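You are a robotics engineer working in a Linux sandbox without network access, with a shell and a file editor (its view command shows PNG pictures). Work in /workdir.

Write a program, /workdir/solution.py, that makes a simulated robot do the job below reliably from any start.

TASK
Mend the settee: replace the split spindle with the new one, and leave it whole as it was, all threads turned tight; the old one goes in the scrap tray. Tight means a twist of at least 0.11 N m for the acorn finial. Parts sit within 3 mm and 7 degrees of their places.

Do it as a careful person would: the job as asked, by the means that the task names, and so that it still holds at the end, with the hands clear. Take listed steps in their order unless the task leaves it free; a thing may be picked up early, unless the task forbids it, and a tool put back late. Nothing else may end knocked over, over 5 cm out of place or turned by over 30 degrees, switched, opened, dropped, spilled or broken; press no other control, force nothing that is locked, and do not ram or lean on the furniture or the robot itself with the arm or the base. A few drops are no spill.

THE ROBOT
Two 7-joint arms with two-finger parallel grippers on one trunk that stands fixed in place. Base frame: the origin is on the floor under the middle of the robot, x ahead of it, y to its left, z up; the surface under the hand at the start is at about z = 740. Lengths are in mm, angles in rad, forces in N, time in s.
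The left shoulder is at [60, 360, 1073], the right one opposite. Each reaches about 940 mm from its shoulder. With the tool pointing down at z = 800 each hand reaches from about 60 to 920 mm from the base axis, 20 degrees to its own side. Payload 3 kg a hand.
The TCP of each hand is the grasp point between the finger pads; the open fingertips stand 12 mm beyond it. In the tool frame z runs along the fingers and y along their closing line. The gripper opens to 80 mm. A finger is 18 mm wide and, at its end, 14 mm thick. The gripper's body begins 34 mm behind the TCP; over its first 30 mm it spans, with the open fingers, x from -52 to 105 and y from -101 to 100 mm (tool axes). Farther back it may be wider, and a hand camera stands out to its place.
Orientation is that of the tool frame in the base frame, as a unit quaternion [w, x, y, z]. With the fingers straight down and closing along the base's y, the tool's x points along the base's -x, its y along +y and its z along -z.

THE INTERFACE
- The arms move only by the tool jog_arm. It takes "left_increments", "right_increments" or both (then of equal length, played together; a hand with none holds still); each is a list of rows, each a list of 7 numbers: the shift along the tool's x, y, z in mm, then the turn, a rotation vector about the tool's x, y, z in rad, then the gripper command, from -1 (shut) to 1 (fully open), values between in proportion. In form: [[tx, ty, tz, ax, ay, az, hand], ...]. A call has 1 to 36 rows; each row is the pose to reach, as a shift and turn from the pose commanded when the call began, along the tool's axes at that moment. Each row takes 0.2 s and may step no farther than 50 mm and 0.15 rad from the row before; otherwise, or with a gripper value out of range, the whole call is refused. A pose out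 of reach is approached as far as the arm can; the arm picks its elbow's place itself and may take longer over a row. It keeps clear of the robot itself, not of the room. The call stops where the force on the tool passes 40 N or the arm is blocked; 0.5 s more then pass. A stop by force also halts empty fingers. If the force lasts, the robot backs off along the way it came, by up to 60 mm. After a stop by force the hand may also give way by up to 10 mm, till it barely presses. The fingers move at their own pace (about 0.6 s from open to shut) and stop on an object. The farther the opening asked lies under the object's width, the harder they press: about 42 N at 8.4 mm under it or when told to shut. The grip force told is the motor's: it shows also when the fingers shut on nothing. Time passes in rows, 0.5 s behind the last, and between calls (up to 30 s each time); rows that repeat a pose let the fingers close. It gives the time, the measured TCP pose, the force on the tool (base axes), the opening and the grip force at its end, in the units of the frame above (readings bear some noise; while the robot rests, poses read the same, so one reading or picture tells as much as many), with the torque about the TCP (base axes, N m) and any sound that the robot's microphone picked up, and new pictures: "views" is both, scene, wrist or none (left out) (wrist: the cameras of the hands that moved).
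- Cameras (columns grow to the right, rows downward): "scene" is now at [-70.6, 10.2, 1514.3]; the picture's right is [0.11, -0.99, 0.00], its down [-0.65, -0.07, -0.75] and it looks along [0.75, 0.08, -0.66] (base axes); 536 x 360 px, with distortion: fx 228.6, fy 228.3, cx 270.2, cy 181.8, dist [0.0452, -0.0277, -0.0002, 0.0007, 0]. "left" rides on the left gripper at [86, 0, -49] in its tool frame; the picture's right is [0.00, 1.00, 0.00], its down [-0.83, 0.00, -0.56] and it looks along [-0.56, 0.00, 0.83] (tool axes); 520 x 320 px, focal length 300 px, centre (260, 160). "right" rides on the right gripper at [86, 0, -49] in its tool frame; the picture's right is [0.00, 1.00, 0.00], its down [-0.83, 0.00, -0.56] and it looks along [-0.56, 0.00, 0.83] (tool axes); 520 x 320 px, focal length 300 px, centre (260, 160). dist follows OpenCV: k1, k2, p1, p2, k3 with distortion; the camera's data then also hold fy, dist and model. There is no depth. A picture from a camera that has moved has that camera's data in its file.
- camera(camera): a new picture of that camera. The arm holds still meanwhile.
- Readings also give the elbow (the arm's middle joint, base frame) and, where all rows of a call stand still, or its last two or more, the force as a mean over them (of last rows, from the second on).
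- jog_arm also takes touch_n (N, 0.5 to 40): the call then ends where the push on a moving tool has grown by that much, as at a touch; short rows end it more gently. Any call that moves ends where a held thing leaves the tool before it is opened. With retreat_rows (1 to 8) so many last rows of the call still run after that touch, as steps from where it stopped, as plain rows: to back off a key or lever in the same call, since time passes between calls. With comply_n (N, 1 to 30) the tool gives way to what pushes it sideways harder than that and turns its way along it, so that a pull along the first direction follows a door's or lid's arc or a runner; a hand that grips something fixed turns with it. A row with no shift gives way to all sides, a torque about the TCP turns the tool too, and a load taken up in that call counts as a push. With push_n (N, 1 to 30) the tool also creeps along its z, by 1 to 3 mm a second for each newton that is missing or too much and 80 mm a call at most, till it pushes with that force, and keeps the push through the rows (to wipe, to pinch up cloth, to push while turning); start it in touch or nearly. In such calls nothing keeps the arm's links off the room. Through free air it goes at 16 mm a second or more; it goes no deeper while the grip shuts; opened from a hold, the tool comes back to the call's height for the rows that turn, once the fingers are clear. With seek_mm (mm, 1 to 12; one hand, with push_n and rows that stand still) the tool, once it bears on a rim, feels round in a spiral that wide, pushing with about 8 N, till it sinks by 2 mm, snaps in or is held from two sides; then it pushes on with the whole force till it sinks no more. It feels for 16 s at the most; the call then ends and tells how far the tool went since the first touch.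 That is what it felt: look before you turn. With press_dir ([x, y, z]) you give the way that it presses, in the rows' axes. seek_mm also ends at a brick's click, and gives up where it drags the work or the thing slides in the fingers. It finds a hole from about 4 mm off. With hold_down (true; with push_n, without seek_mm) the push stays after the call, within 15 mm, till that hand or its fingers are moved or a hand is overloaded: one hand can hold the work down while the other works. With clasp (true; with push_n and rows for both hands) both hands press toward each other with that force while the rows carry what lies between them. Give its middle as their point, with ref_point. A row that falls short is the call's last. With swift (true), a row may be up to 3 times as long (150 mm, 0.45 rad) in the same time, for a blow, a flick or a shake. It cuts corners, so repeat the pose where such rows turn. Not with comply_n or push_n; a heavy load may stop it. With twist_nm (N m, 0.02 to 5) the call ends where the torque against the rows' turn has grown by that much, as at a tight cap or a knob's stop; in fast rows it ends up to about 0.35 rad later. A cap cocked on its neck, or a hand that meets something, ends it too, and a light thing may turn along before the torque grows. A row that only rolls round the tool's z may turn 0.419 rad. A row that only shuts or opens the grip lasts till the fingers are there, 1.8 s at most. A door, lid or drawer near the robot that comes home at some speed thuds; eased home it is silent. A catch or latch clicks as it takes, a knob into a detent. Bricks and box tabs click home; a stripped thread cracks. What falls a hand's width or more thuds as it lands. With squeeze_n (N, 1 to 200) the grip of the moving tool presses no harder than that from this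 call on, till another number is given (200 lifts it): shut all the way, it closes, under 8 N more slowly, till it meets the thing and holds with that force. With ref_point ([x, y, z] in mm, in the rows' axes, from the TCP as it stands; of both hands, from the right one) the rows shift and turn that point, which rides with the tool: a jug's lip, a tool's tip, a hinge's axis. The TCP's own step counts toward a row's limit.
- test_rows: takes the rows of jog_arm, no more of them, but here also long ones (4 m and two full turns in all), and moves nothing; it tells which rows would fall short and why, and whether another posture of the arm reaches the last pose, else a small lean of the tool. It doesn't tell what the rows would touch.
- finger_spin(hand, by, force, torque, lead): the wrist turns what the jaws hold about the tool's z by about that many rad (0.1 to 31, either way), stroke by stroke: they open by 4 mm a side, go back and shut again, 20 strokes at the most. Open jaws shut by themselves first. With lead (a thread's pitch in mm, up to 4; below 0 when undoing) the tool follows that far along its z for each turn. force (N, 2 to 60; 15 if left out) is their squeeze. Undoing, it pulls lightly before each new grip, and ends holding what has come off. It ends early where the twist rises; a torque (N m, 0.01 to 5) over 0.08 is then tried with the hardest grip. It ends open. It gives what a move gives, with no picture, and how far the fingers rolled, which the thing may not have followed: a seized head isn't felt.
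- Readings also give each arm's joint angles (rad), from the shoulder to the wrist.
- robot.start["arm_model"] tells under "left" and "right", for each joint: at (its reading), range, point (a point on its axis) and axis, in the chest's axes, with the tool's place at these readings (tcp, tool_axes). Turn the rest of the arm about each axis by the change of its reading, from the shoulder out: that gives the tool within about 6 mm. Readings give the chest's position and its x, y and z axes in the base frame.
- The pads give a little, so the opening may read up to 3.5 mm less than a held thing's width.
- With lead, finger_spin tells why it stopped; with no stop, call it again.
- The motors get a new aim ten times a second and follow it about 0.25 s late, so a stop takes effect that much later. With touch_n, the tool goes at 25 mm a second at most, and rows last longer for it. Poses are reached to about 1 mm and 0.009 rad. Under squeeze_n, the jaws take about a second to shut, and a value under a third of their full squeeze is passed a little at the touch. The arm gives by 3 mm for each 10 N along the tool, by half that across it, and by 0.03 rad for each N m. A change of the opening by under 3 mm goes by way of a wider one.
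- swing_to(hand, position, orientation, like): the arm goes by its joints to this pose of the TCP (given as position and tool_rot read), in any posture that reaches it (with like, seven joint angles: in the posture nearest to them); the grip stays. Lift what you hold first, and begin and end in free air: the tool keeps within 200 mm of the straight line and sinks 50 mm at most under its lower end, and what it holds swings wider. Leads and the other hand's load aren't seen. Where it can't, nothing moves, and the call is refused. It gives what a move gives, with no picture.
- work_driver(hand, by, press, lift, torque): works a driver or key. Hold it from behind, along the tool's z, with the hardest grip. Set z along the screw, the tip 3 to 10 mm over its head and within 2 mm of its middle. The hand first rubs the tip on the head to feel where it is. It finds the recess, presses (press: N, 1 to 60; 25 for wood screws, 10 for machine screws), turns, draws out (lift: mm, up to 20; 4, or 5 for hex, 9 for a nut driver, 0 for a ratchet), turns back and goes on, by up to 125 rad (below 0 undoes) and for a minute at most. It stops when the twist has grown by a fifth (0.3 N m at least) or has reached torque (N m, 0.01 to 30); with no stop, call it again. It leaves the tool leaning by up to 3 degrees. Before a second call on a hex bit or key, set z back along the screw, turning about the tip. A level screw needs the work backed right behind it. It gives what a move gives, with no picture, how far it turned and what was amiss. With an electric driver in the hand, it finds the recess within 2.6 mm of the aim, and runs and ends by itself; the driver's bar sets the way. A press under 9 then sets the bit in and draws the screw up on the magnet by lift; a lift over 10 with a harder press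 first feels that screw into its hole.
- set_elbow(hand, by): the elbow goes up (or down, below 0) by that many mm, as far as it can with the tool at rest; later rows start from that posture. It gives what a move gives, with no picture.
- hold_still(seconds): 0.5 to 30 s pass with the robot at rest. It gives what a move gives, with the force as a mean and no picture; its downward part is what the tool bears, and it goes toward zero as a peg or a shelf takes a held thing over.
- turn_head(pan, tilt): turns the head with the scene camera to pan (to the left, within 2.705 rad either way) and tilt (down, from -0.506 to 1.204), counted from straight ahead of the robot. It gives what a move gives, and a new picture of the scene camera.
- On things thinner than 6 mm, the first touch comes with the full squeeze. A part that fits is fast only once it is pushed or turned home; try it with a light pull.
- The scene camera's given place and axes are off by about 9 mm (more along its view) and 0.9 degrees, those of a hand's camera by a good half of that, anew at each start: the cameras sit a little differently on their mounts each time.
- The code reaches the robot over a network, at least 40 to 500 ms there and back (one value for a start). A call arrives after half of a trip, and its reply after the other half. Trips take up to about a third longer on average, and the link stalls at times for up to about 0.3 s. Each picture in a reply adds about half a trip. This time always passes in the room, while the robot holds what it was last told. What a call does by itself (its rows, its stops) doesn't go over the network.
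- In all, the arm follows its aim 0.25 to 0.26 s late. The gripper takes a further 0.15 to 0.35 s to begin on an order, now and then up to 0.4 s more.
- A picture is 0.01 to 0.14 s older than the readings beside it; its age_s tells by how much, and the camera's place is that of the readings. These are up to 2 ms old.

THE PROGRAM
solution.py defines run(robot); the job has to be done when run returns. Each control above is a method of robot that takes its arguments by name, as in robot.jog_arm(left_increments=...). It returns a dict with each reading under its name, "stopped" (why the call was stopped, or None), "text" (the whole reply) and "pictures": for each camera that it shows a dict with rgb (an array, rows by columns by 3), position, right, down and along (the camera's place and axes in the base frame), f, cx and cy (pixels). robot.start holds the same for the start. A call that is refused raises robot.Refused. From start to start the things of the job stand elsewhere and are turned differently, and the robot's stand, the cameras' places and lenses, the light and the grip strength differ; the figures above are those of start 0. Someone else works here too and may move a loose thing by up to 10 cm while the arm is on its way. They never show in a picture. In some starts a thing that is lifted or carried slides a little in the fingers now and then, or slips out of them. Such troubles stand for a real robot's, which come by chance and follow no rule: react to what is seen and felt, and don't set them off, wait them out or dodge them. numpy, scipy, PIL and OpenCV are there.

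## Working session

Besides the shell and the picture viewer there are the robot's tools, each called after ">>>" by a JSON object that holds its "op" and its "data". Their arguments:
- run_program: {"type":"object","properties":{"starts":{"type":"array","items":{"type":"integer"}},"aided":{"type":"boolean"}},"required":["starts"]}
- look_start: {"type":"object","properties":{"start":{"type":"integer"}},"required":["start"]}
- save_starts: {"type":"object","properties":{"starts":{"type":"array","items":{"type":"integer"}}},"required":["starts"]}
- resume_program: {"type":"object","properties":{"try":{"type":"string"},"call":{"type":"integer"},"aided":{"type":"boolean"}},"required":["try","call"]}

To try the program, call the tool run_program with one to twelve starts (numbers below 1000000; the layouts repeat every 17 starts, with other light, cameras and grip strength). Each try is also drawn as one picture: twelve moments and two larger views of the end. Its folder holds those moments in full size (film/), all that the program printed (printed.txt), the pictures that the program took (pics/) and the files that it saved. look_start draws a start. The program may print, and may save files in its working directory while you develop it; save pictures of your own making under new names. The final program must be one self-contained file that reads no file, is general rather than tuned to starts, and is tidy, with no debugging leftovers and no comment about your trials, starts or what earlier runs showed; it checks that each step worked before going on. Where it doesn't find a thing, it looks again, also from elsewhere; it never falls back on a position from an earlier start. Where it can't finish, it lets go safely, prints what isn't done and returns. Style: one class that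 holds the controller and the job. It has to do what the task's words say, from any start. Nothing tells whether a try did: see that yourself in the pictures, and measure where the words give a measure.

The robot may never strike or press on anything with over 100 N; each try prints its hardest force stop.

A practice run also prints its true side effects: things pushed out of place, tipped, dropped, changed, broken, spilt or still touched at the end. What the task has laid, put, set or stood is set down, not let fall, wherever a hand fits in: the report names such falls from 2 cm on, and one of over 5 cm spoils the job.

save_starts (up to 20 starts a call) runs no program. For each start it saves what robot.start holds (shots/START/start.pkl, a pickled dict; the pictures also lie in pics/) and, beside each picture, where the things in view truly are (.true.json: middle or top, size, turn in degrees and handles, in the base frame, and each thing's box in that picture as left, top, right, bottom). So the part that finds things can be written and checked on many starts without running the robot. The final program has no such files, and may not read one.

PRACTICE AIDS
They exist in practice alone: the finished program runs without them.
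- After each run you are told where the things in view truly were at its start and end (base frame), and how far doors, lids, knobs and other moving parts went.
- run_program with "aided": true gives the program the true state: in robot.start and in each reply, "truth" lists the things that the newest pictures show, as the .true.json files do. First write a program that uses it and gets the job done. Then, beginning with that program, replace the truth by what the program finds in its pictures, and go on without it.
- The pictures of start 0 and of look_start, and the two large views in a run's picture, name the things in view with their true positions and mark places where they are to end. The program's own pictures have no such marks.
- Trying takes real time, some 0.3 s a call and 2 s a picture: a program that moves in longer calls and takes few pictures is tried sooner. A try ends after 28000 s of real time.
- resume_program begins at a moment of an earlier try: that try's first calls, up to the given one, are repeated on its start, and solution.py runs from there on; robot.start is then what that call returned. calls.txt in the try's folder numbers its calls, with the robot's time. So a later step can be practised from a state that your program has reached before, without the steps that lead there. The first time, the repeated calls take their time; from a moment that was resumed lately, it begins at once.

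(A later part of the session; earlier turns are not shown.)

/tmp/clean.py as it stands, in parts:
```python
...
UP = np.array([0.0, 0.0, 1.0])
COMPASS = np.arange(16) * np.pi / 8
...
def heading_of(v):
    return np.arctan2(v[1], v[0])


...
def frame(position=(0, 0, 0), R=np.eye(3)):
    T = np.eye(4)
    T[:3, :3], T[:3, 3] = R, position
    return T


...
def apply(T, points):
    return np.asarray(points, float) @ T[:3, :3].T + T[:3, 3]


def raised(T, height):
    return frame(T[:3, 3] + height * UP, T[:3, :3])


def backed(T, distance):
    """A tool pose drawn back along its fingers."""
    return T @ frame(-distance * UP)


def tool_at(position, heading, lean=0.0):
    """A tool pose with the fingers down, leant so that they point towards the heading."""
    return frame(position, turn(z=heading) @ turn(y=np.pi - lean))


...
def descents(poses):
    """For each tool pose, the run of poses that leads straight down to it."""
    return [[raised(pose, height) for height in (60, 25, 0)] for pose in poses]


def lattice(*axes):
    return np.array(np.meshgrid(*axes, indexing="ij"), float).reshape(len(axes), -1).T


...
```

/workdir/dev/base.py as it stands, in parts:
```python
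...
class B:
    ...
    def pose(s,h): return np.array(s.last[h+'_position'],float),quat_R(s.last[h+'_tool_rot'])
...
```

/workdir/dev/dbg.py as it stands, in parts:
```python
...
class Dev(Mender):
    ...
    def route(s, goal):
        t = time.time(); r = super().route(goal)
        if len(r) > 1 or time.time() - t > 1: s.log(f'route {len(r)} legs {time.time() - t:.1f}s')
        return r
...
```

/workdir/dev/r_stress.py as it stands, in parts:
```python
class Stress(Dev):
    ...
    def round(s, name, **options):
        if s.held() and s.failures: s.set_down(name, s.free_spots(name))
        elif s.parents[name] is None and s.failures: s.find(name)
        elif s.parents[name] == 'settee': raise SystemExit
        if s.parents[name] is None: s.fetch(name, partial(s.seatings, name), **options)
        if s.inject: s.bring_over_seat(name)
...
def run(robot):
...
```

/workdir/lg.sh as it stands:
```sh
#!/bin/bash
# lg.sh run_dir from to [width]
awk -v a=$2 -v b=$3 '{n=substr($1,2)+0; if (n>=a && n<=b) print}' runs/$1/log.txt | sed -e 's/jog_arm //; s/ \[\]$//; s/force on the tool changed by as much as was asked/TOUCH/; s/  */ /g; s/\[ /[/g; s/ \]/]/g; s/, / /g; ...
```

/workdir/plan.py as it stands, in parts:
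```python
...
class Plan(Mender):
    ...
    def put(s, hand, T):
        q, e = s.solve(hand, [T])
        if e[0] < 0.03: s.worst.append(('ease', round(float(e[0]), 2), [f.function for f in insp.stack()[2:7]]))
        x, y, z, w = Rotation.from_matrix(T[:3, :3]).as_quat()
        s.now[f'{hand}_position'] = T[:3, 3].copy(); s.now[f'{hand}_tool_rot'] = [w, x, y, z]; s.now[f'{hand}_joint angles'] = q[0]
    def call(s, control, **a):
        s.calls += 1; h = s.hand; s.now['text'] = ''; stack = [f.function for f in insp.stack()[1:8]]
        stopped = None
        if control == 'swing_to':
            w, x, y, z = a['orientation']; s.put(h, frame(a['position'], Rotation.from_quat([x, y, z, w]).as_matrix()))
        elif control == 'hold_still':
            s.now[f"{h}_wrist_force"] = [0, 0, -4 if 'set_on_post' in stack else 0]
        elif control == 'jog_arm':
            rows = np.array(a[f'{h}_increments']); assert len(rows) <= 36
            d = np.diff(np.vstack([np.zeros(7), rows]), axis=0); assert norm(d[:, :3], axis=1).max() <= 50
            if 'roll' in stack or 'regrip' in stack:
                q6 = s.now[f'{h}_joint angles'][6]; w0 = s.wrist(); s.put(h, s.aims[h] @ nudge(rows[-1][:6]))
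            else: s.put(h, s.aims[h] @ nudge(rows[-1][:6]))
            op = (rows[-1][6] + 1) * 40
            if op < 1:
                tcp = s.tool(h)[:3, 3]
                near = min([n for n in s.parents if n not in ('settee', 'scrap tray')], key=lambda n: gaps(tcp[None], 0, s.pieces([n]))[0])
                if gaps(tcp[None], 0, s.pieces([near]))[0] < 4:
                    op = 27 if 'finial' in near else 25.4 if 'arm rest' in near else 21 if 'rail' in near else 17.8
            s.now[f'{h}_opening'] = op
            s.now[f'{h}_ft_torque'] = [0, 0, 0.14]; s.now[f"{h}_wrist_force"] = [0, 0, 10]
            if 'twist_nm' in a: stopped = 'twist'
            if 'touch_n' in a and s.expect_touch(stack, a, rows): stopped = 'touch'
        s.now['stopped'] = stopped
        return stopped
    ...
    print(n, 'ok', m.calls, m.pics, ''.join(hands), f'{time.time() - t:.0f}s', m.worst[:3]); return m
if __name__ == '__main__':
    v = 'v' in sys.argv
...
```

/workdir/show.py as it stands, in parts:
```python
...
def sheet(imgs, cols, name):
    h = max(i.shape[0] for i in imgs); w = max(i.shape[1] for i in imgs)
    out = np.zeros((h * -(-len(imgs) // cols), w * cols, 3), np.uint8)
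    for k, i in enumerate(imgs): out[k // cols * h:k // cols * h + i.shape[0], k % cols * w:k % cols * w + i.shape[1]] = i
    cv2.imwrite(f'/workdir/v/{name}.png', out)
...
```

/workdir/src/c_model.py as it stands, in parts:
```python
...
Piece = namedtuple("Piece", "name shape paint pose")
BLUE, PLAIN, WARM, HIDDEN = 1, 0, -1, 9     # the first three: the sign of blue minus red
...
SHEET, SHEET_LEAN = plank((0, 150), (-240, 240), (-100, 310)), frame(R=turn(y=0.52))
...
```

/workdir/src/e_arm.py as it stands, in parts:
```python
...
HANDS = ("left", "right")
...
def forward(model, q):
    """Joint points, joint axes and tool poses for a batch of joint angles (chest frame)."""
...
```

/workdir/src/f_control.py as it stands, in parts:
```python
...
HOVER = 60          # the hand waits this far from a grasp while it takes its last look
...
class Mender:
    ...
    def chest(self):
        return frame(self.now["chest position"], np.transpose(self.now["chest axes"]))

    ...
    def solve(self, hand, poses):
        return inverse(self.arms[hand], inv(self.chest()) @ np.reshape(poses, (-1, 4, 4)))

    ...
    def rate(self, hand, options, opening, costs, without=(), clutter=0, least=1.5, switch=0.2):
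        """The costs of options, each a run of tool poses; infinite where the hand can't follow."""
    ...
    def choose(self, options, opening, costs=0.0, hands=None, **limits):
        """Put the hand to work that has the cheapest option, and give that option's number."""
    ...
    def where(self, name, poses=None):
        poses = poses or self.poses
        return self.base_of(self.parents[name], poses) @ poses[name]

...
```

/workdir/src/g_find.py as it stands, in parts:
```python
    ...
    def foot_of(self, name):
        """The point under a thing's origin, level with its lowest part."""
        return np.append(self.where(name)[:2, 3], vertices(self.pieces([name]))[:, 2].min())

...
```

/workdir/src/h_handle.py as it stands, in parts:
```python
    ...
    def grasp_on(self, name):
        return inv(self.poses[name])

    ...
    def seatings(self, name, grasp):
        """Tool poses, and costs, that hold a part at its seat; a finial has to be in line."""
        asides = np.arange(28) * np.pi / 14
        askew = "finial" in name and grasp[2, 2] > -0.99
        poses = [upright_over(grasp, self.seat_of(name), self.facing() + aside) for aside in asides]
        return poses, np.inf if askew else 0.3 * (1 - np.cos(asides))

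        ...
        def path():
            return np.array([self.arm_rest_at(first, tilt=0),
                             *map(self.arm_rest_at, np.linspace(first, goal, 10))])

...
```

```bash
cd /workdir; cat lib.py; cat t31.py; cat ed.py
```

```text
import pickle,sys,time,glob,json,os
exec(''.join(open(f).read() for f in sorted(glob.glob('/workdir/src/*.py'))))
np.set_printoptions(precision=2,suppress=True,linewidth=170)
def truth(s):
    T={}
    for f in glob.glob(f'/workdir/shots/{s}/pics/*.true.json'):
        for t in json.load(open(f))['things']:
            if t['name']=='spindle' and t['centre'][2]>800: continue
            T[t['name']]=t
    return T
def view_of(shot):
    d = dict(shot['view']); rgb = d['rgb'].astype(np.float32)
    d.update(rgb=rgb, tone=rgb[..., 2] - rgb[..., 0], cues=colour_cues(rgb))
    if d['camera'] != 'scene camera':
        half = shot['opening'] / 2
        d['blinds'] = [Piece("finger", plank((-12, 12), (side * (half - 2), side * (half + 32)), (-45, 14)), HIDDEN, shot['tool']) for side in (-1, 1)]
    return View(**d)
from show import *
import re
runs = sorted(os.path.basename(p) for p in glob.glob('runs/03[34]_start*'))
for run in runs[int(sys.argv[1])::2]:
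    S = shots(run); out = []; seen = set()
    for l in open(f'runs/{run}/log.txt'):
        k = re.match(r'#(\d+) .*search_part 3v (new spindle|\w+ finial)', l)
        if not k or k.group(1) in seen: continue
        seen.add(k.group(1)); n, name = int(k.group(1)), k.group(2); i = max(j for j, s in enumerate(S) if s['n'] <= n)
        if S[i]['view']['camera'] != S[i - 2]['view']['camera'] or i + 1 >= len(S) or name not in S[i + 1]['parents'] or S[i + 1]['parents'][name]: continue
        m = Off(S[i + 1]); m.table = m.where('settee')[2, 3]; m.bumps = []
        m.clutter = {name: m.clutter_around(m.foot_of(name), 150, [view_of(s) for s in S[i - 2:i + 1]])}
        place = m.where(name); t = time.time()
        if m.lies(name): poses = [tool_at(m.foot_of(name) + 17.5 * UP, *w) for w in lattice(heading_of(place[:3, 2]) + COMPASS[::8], (-0.85, -0.7, -0.4, 0, 0.25, 0.45))]
        else: poses = [tool_at(apply(place, 6 * ('spindle' in name) * UP), *w) for w in lattice(COMPASS, (0.3, 0.45, 0.6, 0.15) if 'spindle' in name else [0])]
        c = m.crowding(name, np.array(poses), 33 if 'spindle' in name else 42)
        out.append(f"#{n} {name[-7:]}{'L' * int(m.lies(name))} {len(m.clutter[name])}p {dict(Counter(c.tolist()))}")
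    print(run[4:], ' | '.join(out).replace('.0', ''), flush=True)
import re,glob
def rep(old,new,count=1):
    hits=[f for f in glob.glob('/workdir/src/*.py') if old in open(f).read()]
    assert len(hits)==1,(old,hits)
    s=open(hits[0]).read(); assert count==0 or s.count(old)==count,(old,s.count(old))
    open(hits[0],'w').write(s.replace(old,new))
def method(name,new):
    """replace a whole method or function"""
    for f in glob.glob('/workdir/src/*.py'):
        s=open(f).read()
        m=re.search(r'^( {0,4})def '+name+r'\(.*?(?=^\1def |^\1# ---|^(?=\S)|\Z)' ,s,re.S|re.M) if re.search(r'^    def '+name+r'\(',s,re.M) else None
        if re.search(r'^    def '+name+r'\(',s,re.M):
            a=re.search(r'^    def '+name+r'\(',s,re.M).start(); m=re.search(r'^(    def |    # ---|\S)',s[a+5:].split('\n',1)[1],re.M)
            off=s.index('\n',a)+1; b=off+m.start() if m else len(s)
            open(f,'w').write(s[:a]+(new.strip('\n')+'\n\n' if new.strip() else '')+s[b:]); return
        if re.search(r'^def '+name+r'\(',s,re.M):
            a=re.search(r'^def '+name+r'\(',s,re.M).start(); off=s.index('\n',a)+1; m=re.search(r'^\S',s[off:],re.M); b=off+m.start() if m else len(s)
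            open(f,'w').write(s[:a]+(new.strip('\n')+'\n\n\n' if new.strip() else '')+s[b:]); return
    raise KeyError(name)
```

```bash
cd /workdir; for s in 1022 1027 1029; do echo == $s; grep "TROUBLE:\|INJECT\|EXAMINED new\|stopped\|REFUSED" runs/037_start$s/log.txt | sed 's/  */ /g' | cut -c1-170 | tail -n +10 | grep -v "False.*\[\]$" | head -24; done; ./lg.sh 037_start1022 220 240 200;  ./lg.sh 037_start1027 293 312 200
```

```text
== 1022
#262 t605 r19.4 EXAMINED new spindle False [652.5 210.6 858.1] tilt 0 local [-66.8 -67.9 118.5] [('spindle', [591.0, 46.0, 834.0], 90)]
#272 t634 r20.1 EXAMINED new spindle False [ 641. -122.2 749.7] tilt 90 local [191.2 142.6 10.1] [('spindle', [591.0, 46.0, 834.0], 90), ('split spindle', [582.0, -154.0,
#287 t672 r20.9 EXAMINED new spindle False [ 639.3 -123.8 749.5] tilt 90 local [193.6 142.4 9.9] [('spindle', [591.0, 46.0, 834.0], 90), ('split spindle', [582.0, -154.0,
#308 t726 r22.0 EXAMINED new spindle False [ 638. -100. 749.1] tilt 90 local [176.5 125.7 9.5] [('spindle', [591.0, 46.0, 834.0], 90), ('split spindle', [582.0, -154.0, 7
#317 t742 r22.8 EXAMINED new spindle False [645.9 57.2 832.8] tilt 90 local [53. 28.1 93.2] [('spindle', [591.0, 46.0, 834.0], 90)]
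#349 t836 r25.1 EXAMINED new spindle False [585.9 29.7 834. ] tilt 90 local [113.2 1.1 94.4] [('spindle', [591.0, 46.0, 834.0], 90)]
#361 t875 r25.7 EXAMINED new spindle False [ 639.2 -129.3 749.6] tilt 90 local [197.7 145.9 9.9] [('split spindle', [582.0, -154.0, 754.0], 90)]
#368 t893 r26.4 EXAMINED new spindle False [587.9 33.9 833.8] tilt 90 local [108.7 -0.2 94.1] [('spindle', [591.0, 46.0, 834.0], 90)]
#385 t938 r27.6 EXAMINED new spindle False [740.5 160. 832.5] tilt 90 local [-86.7 31.6 92.8] [('spindle', [591.0, 46.0, 834.0], 90)]
#397 t979 r28.4 EXAMINED new spindle False [586.9 31.3 832.7] tilt 90 local [111.3 0.8 93.1] [('spindle', [591.0, 46.0, 834.0], 90)]
#424 t1043 r29.8 EXAMINED new spindle False [680. 104.6 832.9] tilt 90 local [-5.2 22.6 93.3] [('spindle', [591.0, 46.0, 834.0], 90)]
#424 t1043 r29.8 TROUBLE: RuntimeError('the new spindle is nowhere to be seen') ['round', 'find']
#441 t1095 r30.7 EXAMINED new spindle False [ 641.3 -184.5 749.5] tilt 90 local [237.3 184.4 9.8] [('split spindle', [582.0, -154.0, 754.0], 90)]
#479 t1194 r33.1 EXAMINED new spindle False [ 640.9 -184.3 749.5] tilt 90 local [237.5 184. 9.8] [('split spindle', [582.0, -154.0, 754.0], 90)]
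#486 t1212 r33.7 EXAMINED new spindle True [589.6 50.8 833.1] tilt 90 local [94.4 -9.6 93.5] [('spindle', [591.0, 46.0, 834.0], 90)]
#491 t1233 r33.9 TROUBLE: RuntimeError('no hand can get at the new spindle') ['round', 'fetch', 'move_aside']
#507 t1269 r34.7 EXAMINED new spindle False [ 641.4 -175.4 749.6] tilt 90 local [231. 178.1 10. ] [('split spindle', [582.0, -154.0, 754.0], 90)]
#551 t1372 r37.0 EXAMINED new spindle False [622. 19.4 834. ] tilt 90 local [97.2 35.1 94.3] [('spindle', [591.0, 46.0, 834.0], 90), ('split spindle', [582.0, -154.0, 754
#561 t1401 r37.4 EXAMINED new spindle False [ 638. -142. 749.1] tilt 90 local [208.1 153.5 9.5] [('split spindle', [582.0, -154.0, 754.0], 90)]
#582 t1455 r38.5 EXAMINED new spindle False [ 638.8 -121.4 749.3] tilt 90 local [192.1 140.5 9.6] [('spindle', [591.0, 46.0, 834.0], 90), ('split spindle', [582.0, -154.0
#597 t1491 r39.1 EXAMINED new spindle False [ 638. -100. 749.1] tilt 90 local [176.5 125.8 9.5] [('spindle', [591.0, 46.0, 834.0], 90), ('split spindle', [582.0, -154.0, 
#605 t1506 r39.6 EXAMINED new spindle True [645.9 55.9 832.9] tilt 90 local [54. 29. 93.3] [('spindle', [591.0, 46.0, 834.0], 90)]
#609 t1529 r39.9 TROUBLE: RuntimeError('no hand can get at the new spindle') ['round', 'fetch', 'move_aside']
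#626 t1570 r40.5 EXAMINED new spindle False [ 632. -208. 749.1] tilt 90 local [261.2 193.3 9.5] [('split spindle', [582.0, -154.0, 754.0], 90)]
== 1027
#358 t679 r23.5 EXAMINED new spindle False [613.8 123. 832.8] tilt 90 local [-105.1 -56.4 93.4] [('spindle', [617.0, -58.0, 834.0], 90)]
#418 t808 r26.9 EXAMINED new spindle False [708.7 86.9 834. ] tilt 90 local [-103.5 45.2 94.6] [('spindle', [617.0, -58.0, 834.0], 90)]
#429 t841 r27.4 EXAMINED new spindle False [ 725.3 -243.5 773.6] tilt 0 local [201.6 173.1 34.2] [('split spindle', [676.0, -219.0, 754.0], 90)]
#437 t851 r27.6 EXAMINED new spindle False [ 686. -250. 748.9] tilt 90 local [221.1 138.3 9.5] [('split spindle', [676.0, -219.0, 754.0], 90)]
#465 t904 r29.0 EXAMINED new spindle True [617.7 -57.8 832.5] tilt 90 local [63.5 8.8 93.2] [('spindle', [617.0, -58.0, 834.0], 90), ('split spindle', [676.0, -219.0, 754
#469 t912 r29.1 TROUBLE: RuntimeError('no hand can get at the new spindle') ['round', 'fetch', 'move_aside']
#486 t941 r29.6 EXAMINED new spindle False [ 740.7 -248.5 749. ] tilt 90 local [201.3 189.5 9.6] [('split spindle', [676.0, -219.0, 754.0], 90)]
#528 t1028 r32.0 EXAMINED new spindle False [ 724.3 -244.2 773.4] tilt 0 local [202.8 172.6 34. ] [('split spindle', [676.0, -219.0, 754.0], 90)]
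#545 t1066 r33.1 EXAMINED new spindle True [617.4 -57.8 833.2] tilt 90 local [63.9 8.8 93.8] [('spindle', [617.0, -58.0, 834.0], 90), ('split spindle', [676.0, -219.0, 75
#549 t1077 r33.2 TROUBLE: RuntimeError('no hand can get at the new spindle') ['round', 'fetch', 'move_aside']
#571 t1116 r34.3 EXAMINED new spindle False [ 725.4 -244.1 773.6] tilt 0 local [201.8 173.4 34.2] [('split spindle', [676.0, -219.0, 754.0], 90)]
#577 t1124 r34.5 EXAMINED new spindle False [ 736.9 -249.1 748.8] tilt 90 local [202.6 185.9 9.4] [('split spindle', [676.0, -219.0, 754.0], 90)]
#586 t1138 r35.4 EXAMINED new spindle False [664.2 -27.9 832.4] tilt 90 local [19.5 42. 93. ] [('spindle', [617.0, -58.0, 834.0], 90)]
#655 t1288 r38.5 EXAMINED new spindle False [565.3 -80.4 833.3] tilt 90 local [102.6 -33.1 93.9] [('spindle', [617.0, -58.0, 834.0], 90), ('split spindle', [676.0, -219.0
#681 t1345 r39.5 EXAMINED new spindle False [ 644. -256. 748.9] tilt 90 local [240.8 100.9 9.5] [('split spindle', [676.0, -219.0, 754.0], 90)]
#733 t1444 r41.8 EXAMINED new spindle False [726.9 65.4 857.3] tilt 0 local [-89.6 69.1 117.9] [('spindle', [617.0, -58.0, 834.0], 90)]
#764 t1517 r43.1 EXAMINED new spindle True [617.4 -57.6 833.5] tilt 90 local [63.4 8.1 94.1] [('spindle', [617.0, -58.0, 834.0], 90), ('split spindle', [676.0, -219.0, 75
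#768 t1526 r43.2 TROUBLE: RuntimeError('no hand can get at the new spindle') ['round', 'fetch', 'move_aside']
#794 t1575 r43.9 EXAMINED new spindle False [ 720.1 -249. 773.6] tilt 0 local [208.4 170.5 34.2] [('split spindle', [676.0, -219.0, 754.0], 90)]
#826 t1642 r45.2 EXAMINED new spindle True [618.4 -58.3 832.7] tilt 90 local [63.8 9.9 93.3] [('spindle', [617.0, -58.0, 834.0], 90), ('split spindle', [676.0, -219.0, 75
#830 t1651 r45.4 TROUBLE: RuntimeError('no hand can get at the new spindle') ['round', 'fetch', 'move_aside']
#862 t1717 r46.5 EXAMINED new spindle False [ 731.5 -251.5 773.6] tilt 0 local [207.4 181.9 34.2] [('split spindle', [676.0, -219.0, 754.0], 90)]
#917 t1817 r48.5 EXAMINED new spindle False [565.5 -79.7 833.8] tilt 90 local [102.3 -32.6 94.4] [('spindle', [617.0, -58.0, 834.0], 90), ('split spindle', [676.0, -219.0
#960 t1917 r50.7 EXAMINED new spindle False [655.1 -19.4 832.7] tilt 90 local [15.1 31.2 93.3] [('spindle', [617.0, -58.0, 834.0], 90)]
== 1029
#336 t703 r20.0 EXAMINED new spindle True [825.1 84.5 749.2] tilt 90 local [-108.4 235.2 9.9] [('spindle', [825.0, 85.0, 750.0], 90)]
#341 t711 r20.2 TROUBLE: RuntimeError('no hand can get at the new spindle') ['round', 'fetch', 'move_aside']
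#357 t737 r20.8 EXAMINED new spindle True [825.4 85.1 748.8] tilt 90 local [-107. 237.1 9.5] [('spindle', [825.0, 85.0, 750.0], 90)]
#362 t745 r21.0 TROUBLE: RuntimeError('no hand can get at the new spindle') ['round', 'fetch', 'move_aside']
#378 t770 r21.5 EXAMINED new spindle True [825.8 86. 748.1] tilt 90 local [-108.1 237.6 8.8] [('spindle', [825.0, 85.0, 750.0], 90)]
#383 t778 r21.6 TROUBLE: RuntimeError('no hand can get at the new spindle') ['round', 'fetch', 'move_aside']
#401 t811 r22.3 EXAMINED new spindle True [824.8 84.5 749.5] tilt 90 local [-106.5 236.4 10.2] [('spindle', [825.0, 85.0, 750.0], 90)]
#406 t819 r22.5 TROUBLE: RuntimeError('no hand can get at the new spindle') ['round', 'fetch', 'move_aside']
#424 t854 r23.2 EXAMINED new spindle True [825.5 85.3 748.3] tilt 90 local [-107.4 237.3 9. ] [('spindle', [825.0, 85.0, 750.0], 90)]
#429 t862 r23.3 TROUBLE: RuntimeError('no hand can get at the new spindle') ['round', 'fetch', 'move_aside']
#220 t514 r16.9 right [551.9 62.7 911.2] F [-0.2 0.0 0.7] T [-0.01 0.03 -0.01] op 0.0 w2.32 
#220 t514 r16.9 TROUBLE: RuntimeError('x') ['round' 'bring_over_seat' 'bring_over_seat' 'go']
#220 t514 r16.9 ===== TROUBLE state saved
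#222 t518 r17.0 right [535.6 72.0 968.4] F [0.1 -0.2 -0.6] T [-0.01 -0.01 0.0] op 36.2 w2.31 
#224 t521 r17.1 refit 1v 0.3s settee 0.98 | settee [659.9 115.4 739.6] r[-0. -0. -131.1] m0.97/350
#226 t525 r17.2 refit 2v 0.9s settee 0.95 | settee [659.6 115.6 739.6] r[-0. -0. -131.2] m0.95/798 | crest rail d[0.2 0. 0.2] r[0. 0.2 0.] m0.97/173 | right bobbin d[0. 0. 0.3] m0.82/83 | right arm re
#230 t532 r17.4 search_part 2v new spindle 2.8s [(0.32 array([638. -208. 749.])) (0.25 array([578. 302. 749.])) (0.24 array([578. 272. 749.])) (0.23 array([584. 338. 749.]))]
#230 t532 r17.4 search_part 2v new spindle 0.1s [(0.62 array([647. 174. 833.])) (0.52 array([548. 61. 833.])) (0.52 array([636. 152. 858.])) (0.49 array([592. 39. 833.]))]
#230 t532 r17.4 route 2 legs 0.0s
#237 t545 r17.7 search_part 3v new spindle 0.5s [(0.41 array([635. -184. 749.])) (0.31 array([629. -202. 774.]))]
#237 t545 r17.7 refit 3v 0.9s settee 0.69 | new spindle [639.5 -185.6 749.3] r[-70. 68.8 70.] m0.17/97
#237 t545 r17.7 refit 3v 0.9s settee 0.69 | new spindle [641. -184.6 749.4] r[-62.3 73.5 62.3] m0.21/104
#237 t545 r17.7 refit 3v 0.6s settee 0.69 | new spindle [641.2 -187. 749.5] r[-73.9 66.1 73.9] m0.17/123
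#237 t545 r17.7 refit 3v 0.5s settee 0.69 | new spindle [642.7 -187.5 749.7] r[-53.8 77.9 53.8] m0.12/142
#237 t545 r17.7 refit 3v 0.5s settee 0.69 | new spindle [642.6 -200.6 749.7] r[-83.4 58.9 83.4] m0.08/191
#237 t545 r17.7 refit 3v 0.3s settee 0.69 | new spindle [627.1 -202.6 773.5] m0.03/131
#237 t545 r17.7 refit 3v 0.5s settee 0.69 | new spindle [635. -190. 749.1] r[-121.4 12. 121.4] m0.00/221
#237 t545 r17.7 refit 3v 0.5s settee 0.69 | new spindle [635. -190. 749.1] r[0. 90. 0.] m0.00/221
#237 t545 r17.7 refit 3v 0.3s settee 0.69 | new spindle [635.1 -196.4 749.1] r[-9.2 89.7 9.2] m0.00/200
#237 t545 r17.8 refit 3v 0.6s settee 0.69 | new spindle [628.2 -198.8 749.2] r[-44.4 81.8 44.4] m0.02/118
#237 t545 r17.8 refit 3v 0.2s settee 0.69 | new spindle [634.7 -199.7 749.1] r[-114.9 22.9 114.9] m0.00/213
#237 t545 r17.8 refit 3v 0.2s settee 0.69 | new spindle [640.2 -197.7 749.2] r[-92.5 50.7 92.5] m0.01/203
#237 t545 r17.8 refit 3v 0.2s settee 0.69 | new spindle [635. -205.4 749.1] r[-17.8 88.7 17.8] m0.00/139
#237 t545 r17.8 EXAMINED new spindle False [641. -184.6 749.4] tilt 90 local [238.2 183.7 9.8] [('split spindle' [582.0 -154.0 754.0] 90)]
#293 t534 r19.0 left [544.9 -80.8 907.4] F [0.1 -0.8 0.4] T [-0.05 -0.01 -0.01] op 0.1 w-0.22 
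#293 t534 r19.0 TROUBLE: RuntimeError('x') ['round' 'bring_over_seat' 'bring_over_seat' 'go']
#293 t534 r19.0 ===== TROUBLE state saved
#295 t538 r19.0 left [488.5 -86.7 922.4] F [0.2 0.2 -0.8] T [0.01 0.02 -0.05] op 36.1 w-0.22 
#297 t541 r19.1 refit 1v 0.3s settee 0.87 | settee [631.2 4.7 739.4] r[-0. -0. -109.8] m0.87/355
#299 t544 r19.2 refit 2v 0.7s settee 0.83 | settee [631.1 4.9 739.4] r[-0. -0. -109.9] m0.83/924 | crest rail d[0.2 0. 0.6] r[0. 0.1 0.] m0.85/282 | right bobbin d[0. 0. 0.8] m0.82/86 | right arm rest
#303 t550 r19.4 search_part 2v new spindle 3.8s [(0.29 array([812. 56. 773.])) (0.25 array([824. -10. 773.])) (0.25 array([656. 170. 773.])) (0.23 array([674. 230. 749.]))]
#303 t550 r19.4 search_part 2v new spindle 0.4s [(0.58 array([625. 128. 833.])) (0.55 array([648. -71. 833.])) (0.54 array([668. -34. 857.])) (0.51 array([703. 81. 833.]))]
#303 t550 r19.4 route 2 legs 0.6s
#306 t557 r19.5 route 2 legs 0.1s
#311 t564 r19.7 search_part 3v new spindle 0.4s [(0.56 array([839. 80. 749.])) (0.49 array([836. 56. 773.]))]
#311 t564 r19.7 refit 3v 1.6s settee 0.82 | new spindle [839.5 77.4 750.3] r[-78.3 63. 78.3] m0.18/143
#311 t564 r19.7 refit 3v 1.9s settee 0.82 | new spindle [839.7 88.1 748.] r[-62.4 73.4 62.4] m0.14/142
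#311 t564 r19.8 refit 3v 1.6s settee 0.82 | new spindle [840.7 91.4 747.9] r[-54.5 77.5 54.5] m0.19/150
#311 t564 r19.8 refit 3v 1.4s settee 0.82 | new spindle [849.2 84.3 749.2] r[-105.8 35.7 105.8] m0.15/132
#311 t564 r19.8 refit 3v 1.5s settee 0.82 | new spindle [846.6 85.9 748.4] r[-106.3 35.2 106.3] m0.17/131
#311 t564 r19.8 refit 3v 1.4s settee 0.82 | new spindle [840. 81. 749.4] r[-68.8 69.6 68.7] m0.17/149
#311 t564 r19.9 refit 3v 1.6s settee 0.82 | new spindle [839.4 82.2 750.8] r[-80.4 61.3 80.4] m0.18/145
#311 t564 r19.9 refit 3v 1.4s settee 0.82 | new spindle [843.7 81. 747.2] r[-90.9 52.2 90.9] m0.12/134
#311 t564 r19.9 refit 3v 1.1s settee 0.82 | new spindle [839.3 54. 774.2] m0.14/129
#311 t564 r19.9 refit 3v 0.9s settee 0.82 | new spindle [843.6 87.7 749.1] r[-44.4 81.8 44.4] m0.10/142
#311 t564 r19.9 refit 3v 1.1s settee 0.82 | new spindle [844.1 86.5 749.4] r[-109.1 31.4 109.1] m0.16/133
#311 t564 r20.0 refit 3v 1.2s settee 0.82 | new spindle [839.3 86.9 749.1] r[-120.2 14.1 120.2] m0.07/118
#311 t564 r20.0 refit 3v 0.9s settee 0.82 | new spindle [849. 85. 748.8] r[-36.7 84.5 36.7] m0.06/132
#311 t564 r20.0 refit 3v 0.9s settee 0.82 | new spindle [834.7 87.2 748.7] r[-0.1 90. 0.1] m0.04/120
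#311 t564 r20.0 refit 3v 1.0s settee 0.82 | new spindle [836.1 81.4 749.1] r[-8.2 89.7 8.2] m0.04/121
#311 t564 r20.0 refit 3v 0.6s settee 0.82 | new spindle [835.4 80.9 749.1] r[-16.2 88.9 16.2] m0.09/124
#311 t564 r20.0 refit 3v 0.7s settee 0.82 | new spindle [847.6 88.1 748.9] r[-27.2 87. 27.2] m0.04/122
#311 t564 r20.0 EXAMINED new spindle False [840.7 91.4 747.9] tilt 90 local [-152.6 167.7 8.5]
#311 t564 r20.0 route 2 legs 0.1s
```

```bash
cd /workdir; ls runs | sed 's/_start.*//' | uniq -c | tr '\n' ' '; echo; for f in runs/0[0-3]*/log.txt; do case $f in runs/037*) continue;; esac; grep -q INJECT $f && continue; grep -H "slipped" $f | head -2 | cut -c1-220; done
```

```text
      1 002       1 003       1 004       1 005       1 006       1 007       1 008       1 009       1 010       1 011       1 012       1 013       2 014       1 015       2 016       1 017       1 018       1 019       1 020       4 021       6 022       4 023      12 024       3 025      12 026      12 027       1 028      10 029      12 030       1 031       8 032      12 033      12 034       1 035       1 036      12 037 
runs/033_start70/log.txt:#129 t283 r9.7 TROUBLE: RuntimeError('the right arm rest slipped out of the fingers') ['swing_arm_rest_out', 'swing_arm_rest', 'carry', 'check_hold']
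runs/033_start75/log.txt:#113 t262 r8.8 TROUBLE: RuntimeError('the right finial slipped out of the fingers') ['take_finial_off', 'unscrew', 'carry', 'check_hold']
```

```bash
cd /workdir; for f in runs/0{22,23,24,26,27,29,30,32,33,34}_*/log.txt; do grep -q INJECT $f && continue; n=$(grep -c "TROUBLE:" $f); [ $n -gt 0 ] && grep -H "TROUBLE:" $f | head -3 | sed 's/runs\///; s/\/log.txt//; s/TROUBLE: //; s/RuntimeError//' | cut -c1-170; done
```

```text
024_start18:#11 t17 r0.4 ('what was seen is not the settee') ['survey', 'find_settee']
024_start18:#23 t37 r0.7 ('what was seen is not the settee') ['survey', 'find_settee']
024_start18:#35 t57 r1.0 ('what was seen is not the settee') ['survey', 'find_settee']
024_start21:#53 t109 r3.9 ('the left finial is not seen on its post') ['ease_far_finial', 'leave_finial']
024_start21:#61 t122 r4.1 ('the settee is not to be found') ['take_stock', 'review']
024_start21:#69 t135 r4.4 ('the settee is not to be found') ['take_stock', 'review']
024_start23:#195 t398 r16.2 ('it did not go into its hole') ['fit_new_spindle', 'feel_in']
024_start23:#245 t470 r18.2 ('it did not go into its hole') ['fit_new_spindle', 'feel_in']
024_start23:#386 t729 r36.9 ('it does not get tight') ['put_finial_on', 'turn_tight']
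024_start27:#103 t209 r11.3 ('stopped (right hand): the held thing left the tool; the commanded pose is now the measured one') ['take_finial_off', 'stand', 'go']
024_start27:#217 t363 r15.4 ('it did not go into its hole') ['fit_new_spindle', 'feel_in']
024_start27:#267 t417 r16.8 ('it did not go into its hole') ['fit_new_spindle', 'feel_in']
024_start32:#210 t378 r15.8 ('the right finial is not where it was') ['put_finial_on', 'pick_up', 'reach_for']
024_start32:#279 t510 r24.6 ('no hand can get there') ['tighten_far_finial', 'bring_near', 'move_settee', 'choose']
024_start32:#289 t525 r24.9 ('no hand can get there') ['tighten_far_finial', 'bring_near', 'move_settee', 'choose']
026_start38:#197 t373 r18.1 ('the right arm rest is not where it was') ['swing_arm_rest_home', 'swing_arm_rest', 'reach_for']
026_start44:#208 t385 r19.5 ('the right arm rest is not where it was') ['swing_arm_rest_home', 'swing_arm_rest', 'reach_for']
026_start44:#217 t400 r19.8 ('the right arm rest is not where it was') ['swing_arm_rest_home', 'swing_arm_rest', 'reach_for']
026_start44:#226 t415 r20.0 ('the right arm rest is not where it was') ['swing_arm_rest_home', 'swing_arm_rest', 'reach_for']
026_start46:#125 t290 r17.4 ('stopped (right hand): the held thing left the tool; the commanded pose is now the measured one') ['take_finial_off', 'stand', 'go']
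026_start46:#225 t498 r20.9 ('the right finial is nowhere to be seen') ['take_finial_off', 'find']
026_start46:#326 t712 r24.4 ('the right finial is nowhere to be seen') ['take_finial_off', 'find']
030_start51:#262 t604 r15.8 ('stopped (right hand): the held thing left the tool; the commanded pose is now the measured one') ['put_finial_on', 'set_on_post', 'aim_at', 
030_start53:#108 t225 r10.0 ('stopped (right hand): the force on the tool passed its limit at 40 N (the readings are from after the stop); the commanded pose is now the m
030_start55:#232 t427 r14.0 ('it did not go into its hole') ['fit_new_spindle', 'feel_in']
030_start55:#280 t481 r15.4 ('it does not stand in the seat') ['fit_new_spindle']
030_start55:#464 t904 r21.1 ('no hand can get at the new spindle') ['fit_new_spindle', 'fetch', 'move_aside']
030_start56:#190 t365 r11.7 Refused('it found no way there; nothing moved') ['fit_new_spindle', 'aim_at', 'go', 'call', 'call', 'g', 'call', '_answer']
030_start57:#233 t424 r13.9 ('it does not sit on the spindle') ['swing_arm_rest_home']
030_start61:#265 t477 r12.8 ('stopped (right hand): the held thing left the tool; the commanded pose is now the measured one') ['put_finial_on', 'set_on_post', 'aim_at', 
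030_start61:#284 t516 r13.4 ('the right finial is not where it was') ['put_finial_on', 'fetch', 'pick_up', 'reach_for']
032_start67:#246 t479 r11.2 ('the right finial is not where it was') ['put_finial_on', 'fetch', 'pick_up', 'reach_for']
033_start70:#129 t283 r9.7 ('the right arm rest slipped out of the fingers') ['swing_arm_rest_out', 'swing_arm_rest', 'carry', 'check_hold']
033_start71:#156 t348 r10.4 ('the split spindle does not come out') ['scrap_split_spindle', 'pull_out']
033_start73:#196 t411 r10.7 Refused('it found no way there; nothing moved') ['fit_new_spindle', 'bring_over_seat', 'go', 'call', 'call', 'g', 'call', '_answer']
033_start75:#113 t262 r8.8 ('the right finial slipped out of the fingers') ['take_finial_off', 'unscrew', 'carry', 'check_hold']
033_start77:#252 t458 r11.2 ('the right finial is not where it was') ['put_finial_on', 'fetch', 'pick_up', 'reach_for']
033_start78:#335 t615 r16.5 ('the left finial is not where it was') ['tighten_far_finial', 'reach_for_finial', 'reach_for']
033_start79:#188 t392 r11.0 ('stopped (left hand): the held thing left the tool; the commanded pose is now the measured one') ['fit_new_spindle', 'bring_over_seat', 'go']
033_start79:#294 t573 r13.5 ('stopped (right hand): the held thing left the tool; the commanded pose is now the measured one') ['put_finial_on', 'set_on_post', 'bring_ove
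033_start80:#178 t411 r10.1 ('the split spindle does not come out') ['scrap_split_spindle', 'pull_out']
034_start81:#245 t489 r13.0 ('the right finial is not where it was') ['put_finial_on', 'fetch', 'pick_up', 'reach_for']
034_start81:#276 t558 r14.0 ('the fingers met something on their way to the right finial') ['put_finial_on', 'fetch', 'move_aside', 'pick_up', 'reach_for']
034_start81:#305 t610 r14.6 ('the fingers met something on their way to the right finial') ['put_finial_on', 'fetch', 'move_aside', 'pick_up', 'reach_for']
034_start84:#240 t493 r12.7 ('stopped (right hand): the held thing left the tool; the commanded pose is now the measured one') ['put_finial_on', 'set_on_post', 'bring_ove
034_start84:#272 t555 r13.7 ('the fingers met something on their way to the right finial') ['put_finial_on', 'fetch', 'move_aside', 'pick_up', 'reach_for']
034_start84:#298 t602 r14.2 ('the fingers met something on their way to the right finial') ['put_finial_on', 'fetch', 'move_aside', 'pick_up', 'reach_for']
034_start90:#192 t394 r10.8 Refused('it found no way there; nothing moved') ['fit_new_spindle', 'bring_over_seat', 'go', 'call', 'call', 'g', 'call', '_answer']
```

```bash
cd /workdir; cat > t33.py <<'E'
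from plan import *
def load(run, n):
    start = int(run.split('start')[1]); m = Plan(start % 17)
    m.__dict__.update(pickle.load(open(f'runs/{run}/state_{n}.pkl', 'rb'))); m.sheet = [Piece('sheet', SHEET, HIDDEN, p) for p in m.sheet]
    for h in HANDS: m.put(h, m.aims[h]); m.now[f'{h}_opening'] = 17.8 if any(p == h for p in m.parents.values()) else 48
    return m
def explore(m, name, opening):
    place = m.where(name); L = inv(m.where('settee')) @ place
    print(name, place[:3, 3], 'local', L[:3, 3], 'axis', L[:3, 2], 'sheet', m.sheet[0].pose[:3, 3], len(m.clutter.get(name, ())))
    leans = [-1.0, -0.85, -0.7, -0.4, 0, 0.25, 0.45, 0.7, 0.85, 1.0]
    for hand in HANDS:
        m.hand = hand
        poses = [tool_at(m.foot_of(name) + 17.5 * UP, *w) for w in lattice(heading_of(place[:3, 2]) + COMPASS, leans)]
        for op in opening:
            runs = [[backed(pose, d) for d in (HOVER, 30, 0)] for pose in poses]
            r = m.rate(hand, runs, op, 0.0, [name]).reshape(16, -1)
            ease = m.solve(hand, poses)[1].reshape(16, -1)
            print(hand, op, 'reach', (ease > 0.12).sum(), 'ok', [(int(a * 22.5), leans[b]) for a, b in zip(*np.nonzero(np.isfinite(r)))])
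if __name__ == '__main__':
    explore(load('037_start1022', 491), 'new spindle', (33, 50, 80))
    explore(load('037_start1027', 469), 'new spindle', (33, 50, 80))
    explore(load('037_start1029', 341), 'new spindle', (33, 50, 80))
    explore(load('037_start1021', 515), 'right finial', (42, 49))
E
python3 t33.py
```

```text
new spindle [589.55  50.8  833.14] local [94.44 -9.56 93.51] axis [-0.81  0.59  0.  ] sheet [816.01 400.5  739.63] 0
left 33 reach 109 ok [(270, 1.0)]
left 50 reach 109 ok [(270, 1.0)]
left 80 reach 109 ok [(270, 1.0)]
right 33 reach 88 ok [(90, -0.85), (112, -1.0)]
right 50 reach 88 ok [(90, -0.85), (112, -1.0)]
right 80 reach 88 ok [(90, -0.85), (112, -1.0)]
new spindle [617.74 -57.78 832.55] local [63.5   8.78 93.15] axis [-0.68  0.73  0.  ] sheet [808.05 149.   739.4 ] 0
left 33 reach 89 ok []
left 50 reach 89 ok []
left 80 reach 89 ok []
right 33 reach 99 ok []
right 50 reach 99 ok []
right 80 reach 99 ok []
new spindle [825.09  84.54 749.23] local [-108.41  235.23    9.93] axis [ 0.05  1.   -0.  ] sheet [856.01 124.5  739.3 ] 0
left 33 reach 39 ok []
left 50 reach 39 ok []
left 80 reach 39 ok []
right 33 reach 2 ok []
right 50 reach 2 ok []
right 80 reach 2 ok []
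right finial [ 982.84 -126.24  752.09] local [377.78 153.07  12.82] axis [ 0.92  0.39 -0.  ] sheet [816.   425.   739.26] 0
left 42 reach 0 ok []
left 49 reach 0 ok []
right 42 reach 0 ok []
right 49 reach 0 ok []
```

```bash
cd /workdir; cat > t34.py <<'E'
from t33 import *
m = load('037_start1025', 194); name = 'new spindle'
m.put('left', frame((625.9,168.5,858.7), (tool_at((0,0,0), np.radians(-135), 0.6))[:3,:3]))
poses, costs = m.seatings(name, m.grasp_on(name))
k = m.choose(descents(poses), 33, costs, without=[name])
q0 = np.array(m.now['left_joint angles']); print(m.aims['left'][:3,3], q0)
for q, pose in m.route(raised(poses[k], HOVER)):
    way = np.linspace(q0, q, 40); pts, ax, tools = forward(m.arms['left'], way); path = (m.chest() @ tools)[:, :3, 3]
    bulge = norm(path - np.linspace(path[0], path[-1], len(path)), axis=1).max()
    print(pose[:3, 3], q, 'bulge', round(bulge), 'sink', round(path[[0, -1], 2].min() - path[:, 2].min()), 'z', pose[:3,2], 'wrist', apply(m.chest(), pts[-1,5]), 'elbow', apply(m.chest(), pts[-1,3])); q0 = q
print(m.aims['right'][:3,3], np.array(m.arms['left']['range']).T)
E
python3 t34.py; grep -n "swing posture off" runs/03[34]*/log.txt | wc -l;  grep -h "REFUSED" runs/0*/log.txt | sort | uniq -c | cut -c1-200
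```

```text
[625.45 169.08 858.94] [ 0.15  0.62  0.05  1.74  0.5   1.19 -2.45]
[635.4  202.56 894.06] [ 0.1   0.57  0.04  1.72  0.47  1.28 -2.46] bulge 1 sink 0 z [-0.4  -0.4  -0.83] wrist [ 638.79  284.72 1103.46] elbow [ 298.88  333.21 1294.02]
[ 458.45  225.16 1035.48] [ 0.13 -0.12 -0.01  2.31  0.47  1.38 -2.42] bulge 19 sink 0 z [-0.4  -0.4  -0.83] wrist [ 461.36  310.07 1243.79] elbow [ 102.48  354.98 1396.73]
[439.33  -6.77 944.08] [ 0.84  0.07 -0.01  2.41 -1.07  0.57  1.89] bulge 82 sink 0 z [ 0.56  0.09 -0.82] wrist [ 332.97   61.55 1130.16] elbow [ 129.8   283.31 1382.64]
[560.52 -93.64 910.94] [ 0.86  0.48 -0.09  1.91 -0.92  0.56  1.71] bulge 7 sink 0 z [ 0.56  0.09 -0.82] wrist [ 440.56  -23.77 1087.95] elbow [ 208.08  197.35 1314.35]
[ 400.2 -500.4 1159.7] [[-2.86 -1.73 -2.86  0.1  -2.86 -0.58 -3.65]
 [ 2.86  1.73  2.86  3.04  2.86  3.12  2.08]]
2
      1 #14 t88 REFUSED jog_arm row 1 steps farther than a row can; nothing moved
      1 #16 t89 REFUSED jog_arm row 1 steps farther than a row can; nothing moved
      1 #190 t365 r11.7 REFUSED swing_to it found no way there; nothing moved
      1 #190 t418 r11.2 REFUSED swing_to it found no way there; nothing moved
      1 #192 t394 r10.8 REFUSED swing_to it found no way there; nothing moved
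      1 #194 t393 r13.1 REFUSED swing_to it found no way there; nothing moved
      1 #196 t411 r10.7 REFUSED swing_to it found no way there; nothing moved
      1 #218 t473 r11.9 REFUSED swing_to it found no way there; nothing moved
      1 #245 t527 r12.5 REFUSED swing_to it found no way there; nothing moved
      1 #62 t160 REFUSED finger_spin the controller broke the call off; the robot may have moved
```

```bash
cd /workdir; grep -H "REFUSED swing" runs/0*/log.txt | cut -c1-100; grep -H "swing posture off" runs/03*/log.txt | cut -c1-200; ./lg.sh 034_start90 186 215 200 | cut -c1-180
```

```text
runs/029_start20/log.txt:#190 t418 r11.2 REFUSED swing_to it found no way there; nothing moved
runs/029_start20/log.txt:#218 t473 r11.9 REFUSED swing_to it found no way there; nothing moved
runs/029_start20/log.txt:#245 t527 r12.5 REFUSED swing_to it found no way there; nothing moved
runs/030_start56/log.txt:#190 t365 r11.7 REFUSED swing_to it found no way there; nothing moved
runs/033_start73/log.txt:#196 t411 r10.7 REFUSED swing_to it found no way there; nothing moved
runs/034_start90/log.txt:#192 t394 r10.8 REFUSED swing_to it found no way there; nothing moved
runs/037_start1025/log.txt:#194 t393 r13.1 REFUSED swing_to it found no way there; nothing moved
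runs/030_start53/log.txt:#108 t225 r10.0 swing posture off [ 1.   0.7 -0.   1.8 -0.   0.7  1. ] [ 0.8  0.3 -0.   1.9  0.   0.9 -1.8]
runs/033_start79/log.txt:#294 t573 r13.5 swing posture off [ 0.4  0.2 -0.   1.9 -0.   1.  -0.4] [ 0.7  0.2 -0.   2.1 -0.   0.8 -0. ]
runs/034_start84/log.txt:#240 t493 r12.7 swing posture off [ 0.5  0.3 -0.   1.7 -0.   1.1  0.7] [ 0.4  0.5  0.   1.6  0.   1.1 -0. ]
runs/037_start1020/log.txt:#429 t808 r24.7 swing posture off [ 0.3  0.2 -0.   2.1 -0.   0.8  1. ] [ 0.6  0.4 -0.   2.2  0.   0.5 -0.2]
runs/037_start1024/log.txt:#269 t567 r15.2 swing posture off [ 0.5 -0.  -0.   2.3  0.2  1.2  0.4] [ 0.1 -0.   0.4  2.3  0.2  1.2  0.4]
runs/037_start1024/log.txt:#1049 t2506 r58.1 swing posture off [0.6 0.  0.  2.3 0.2 1.2 0.4] [0.1 0.  0.4 2.3 0.2 1.2 0.4]
runs/037_start1024/log.txt:#1321 t3256 r69.5 swing posture off [-0.5 -0.  -0.   2.6  0.2  0.9  0.3] [-0.1 -0.  -0.3  2.6  0.2  0.9  0.3]
runs/037_start1030/log.txt:#129 t275 r13.9 swing posture off [-0.   0.5 -0.   2.  -0.   0.6  1.6] [ 0.1  0.2 -0.1  1.8  0.   1.1  1.6]
#186 t386 r10.7 left [627.6 169.7 776.4] F [-0.1 -0.5 0.5] T [0.0 0.02 0.04] op 32.9 w1.54 
#187 t387 r10.7 left [627.5 170.0 776.6] F [-0.3 0.5 0.8] T [-0.01 -0.01 0.04] op 17.9 w1.54 
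#188 t389 r10.7 left [627.6 169.8 856.2] F [-0.3 -0.2 -0.8] T [0.01 0.01 0.0] op 17.9 w1.46 
#188 t389 r10.7 route 4 legs 0.4s
#192 t394 r10.8 REFUSED swing_to it found no way there; nothing moved
#192 t394 r10.8 TROUBLE: Refused('it found no way there; nothing moved') ['fit_new_spindle' 'bring_over_seat' 'go' 'call' 'call' 'g' 'call' '_answer']
#192 t394 r10.8 ===== TROUBLE state saved
#193 t398 r10.8 left [382.0 -14.5 943.9] F [-0.2 0.1 0.5] T [0.01 0.01 -0.02] op 17.9 w1.21 
#195 t403 r10.9 refit 1v 0.8s settee 0.96 | settee [586. 16.7 738.5] r[0. 0. -81.] m0.97/353
#197 t406 r11.0 refit 2v 1.6s settee 0.88 | settee [585.6 17.1 738.5] r[0. 0. -81.] m0.87/926 | crest rail d[-0. 0. 5.7] r[0. -2.8 0.] m0.92/197 | right bobbin d[0. 0. 2.] m0.91/76
#199 t409 r11.0 left [561.2 -92.8 909.4] F [0.8 -0.2 -0.3] T [-0.03 -0.05 -0.01] op 17.9 w-2.49 
#200 t410 r11.0 left [561.2 -92.8 909.5] F [0.0 0.9 -0.6] T [0.05 0.01 -0.01] op 17.9 w-2.49 
#201 t410 r11.1 likeliest new spindle 0.7 0.3 0.2 0.1 0.0 0.0 0.0 0.1
#201 t410 r11.1 refit 1v 0.8s settee 0.85 | new spindle [1.3 0.2 6.1] r[-130.5 -87.3 39.1] m0.84/45 | settee [585.4 16.9 738.5] r[0. 0. -81.] m0.85/486
#202 t413 r11.1 left [560.1 -93.8 872.9] F [0.0 0.3 0.3] T [0.02 0.0 -0.01] op 17.9 w-2.52 
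#203 t413 r11.2 likeliest new spindle 0.9 0.3 0.2 0.1 0.1 0.1 0.0 0.0
#203 t413 r11.2 refit 1v 0.2s settee 0.81 | new spindle [0.2 0.4 7.4] r[-130.8 -87.5 38.6] m0.93/71 | settee [585.8 17.2 738.5] r[0. 0. -81.] m0.81/451
#204 t415 r11.2 left [559.3 -94.7 870.3] F [0.0 -0.6 -0.2] T [-0.01 0.01 -0.01] op 17.9 w-2.53 
#205 t416 r11.2 left [558.2 -93.8 869.7] F [0.0 -0.6 0.0] T [0.02 -0.03 -0.02] op 17.9 w-2.52 
#206 t417 r11.2 left [559.5 -93.8 869.5] F [0.1 -1.0 0.6] T [0.01 0.06 0.03] op 17.9 w-2.51 
#207 t418 r11.2 left [559.5 -92.5 869.5] F [-1.2 -0.2 0.1] T [0.01 -0.05 -0.02] op 17.9 w-2.52 
#208 t421 r11.3 left [558.5 -93.8 851.5] F [-2.9 1.8 11.3] T [0.11 0.0 0.03] op 17.9 w-2.55 
#212 t427 r11.4 refit 1v 0.2s settee 0.75 | settee [584.6 16.6 738.5] r[0. 0. -81.5] m0.94/383
#214 t429 r11.4 refit 2v 0.6s settee 0.93 | settee [584.4 16.8 738.5] r[0. 0. -81.6] m0.92/910 | crest rail d[0.2 0. 0.4] m0.94/318 | right bobbin d[0. 0. 0.7] m0.88/84 | right arm
#214 t429 r11.4 ===== fit the new spindle state saved
```

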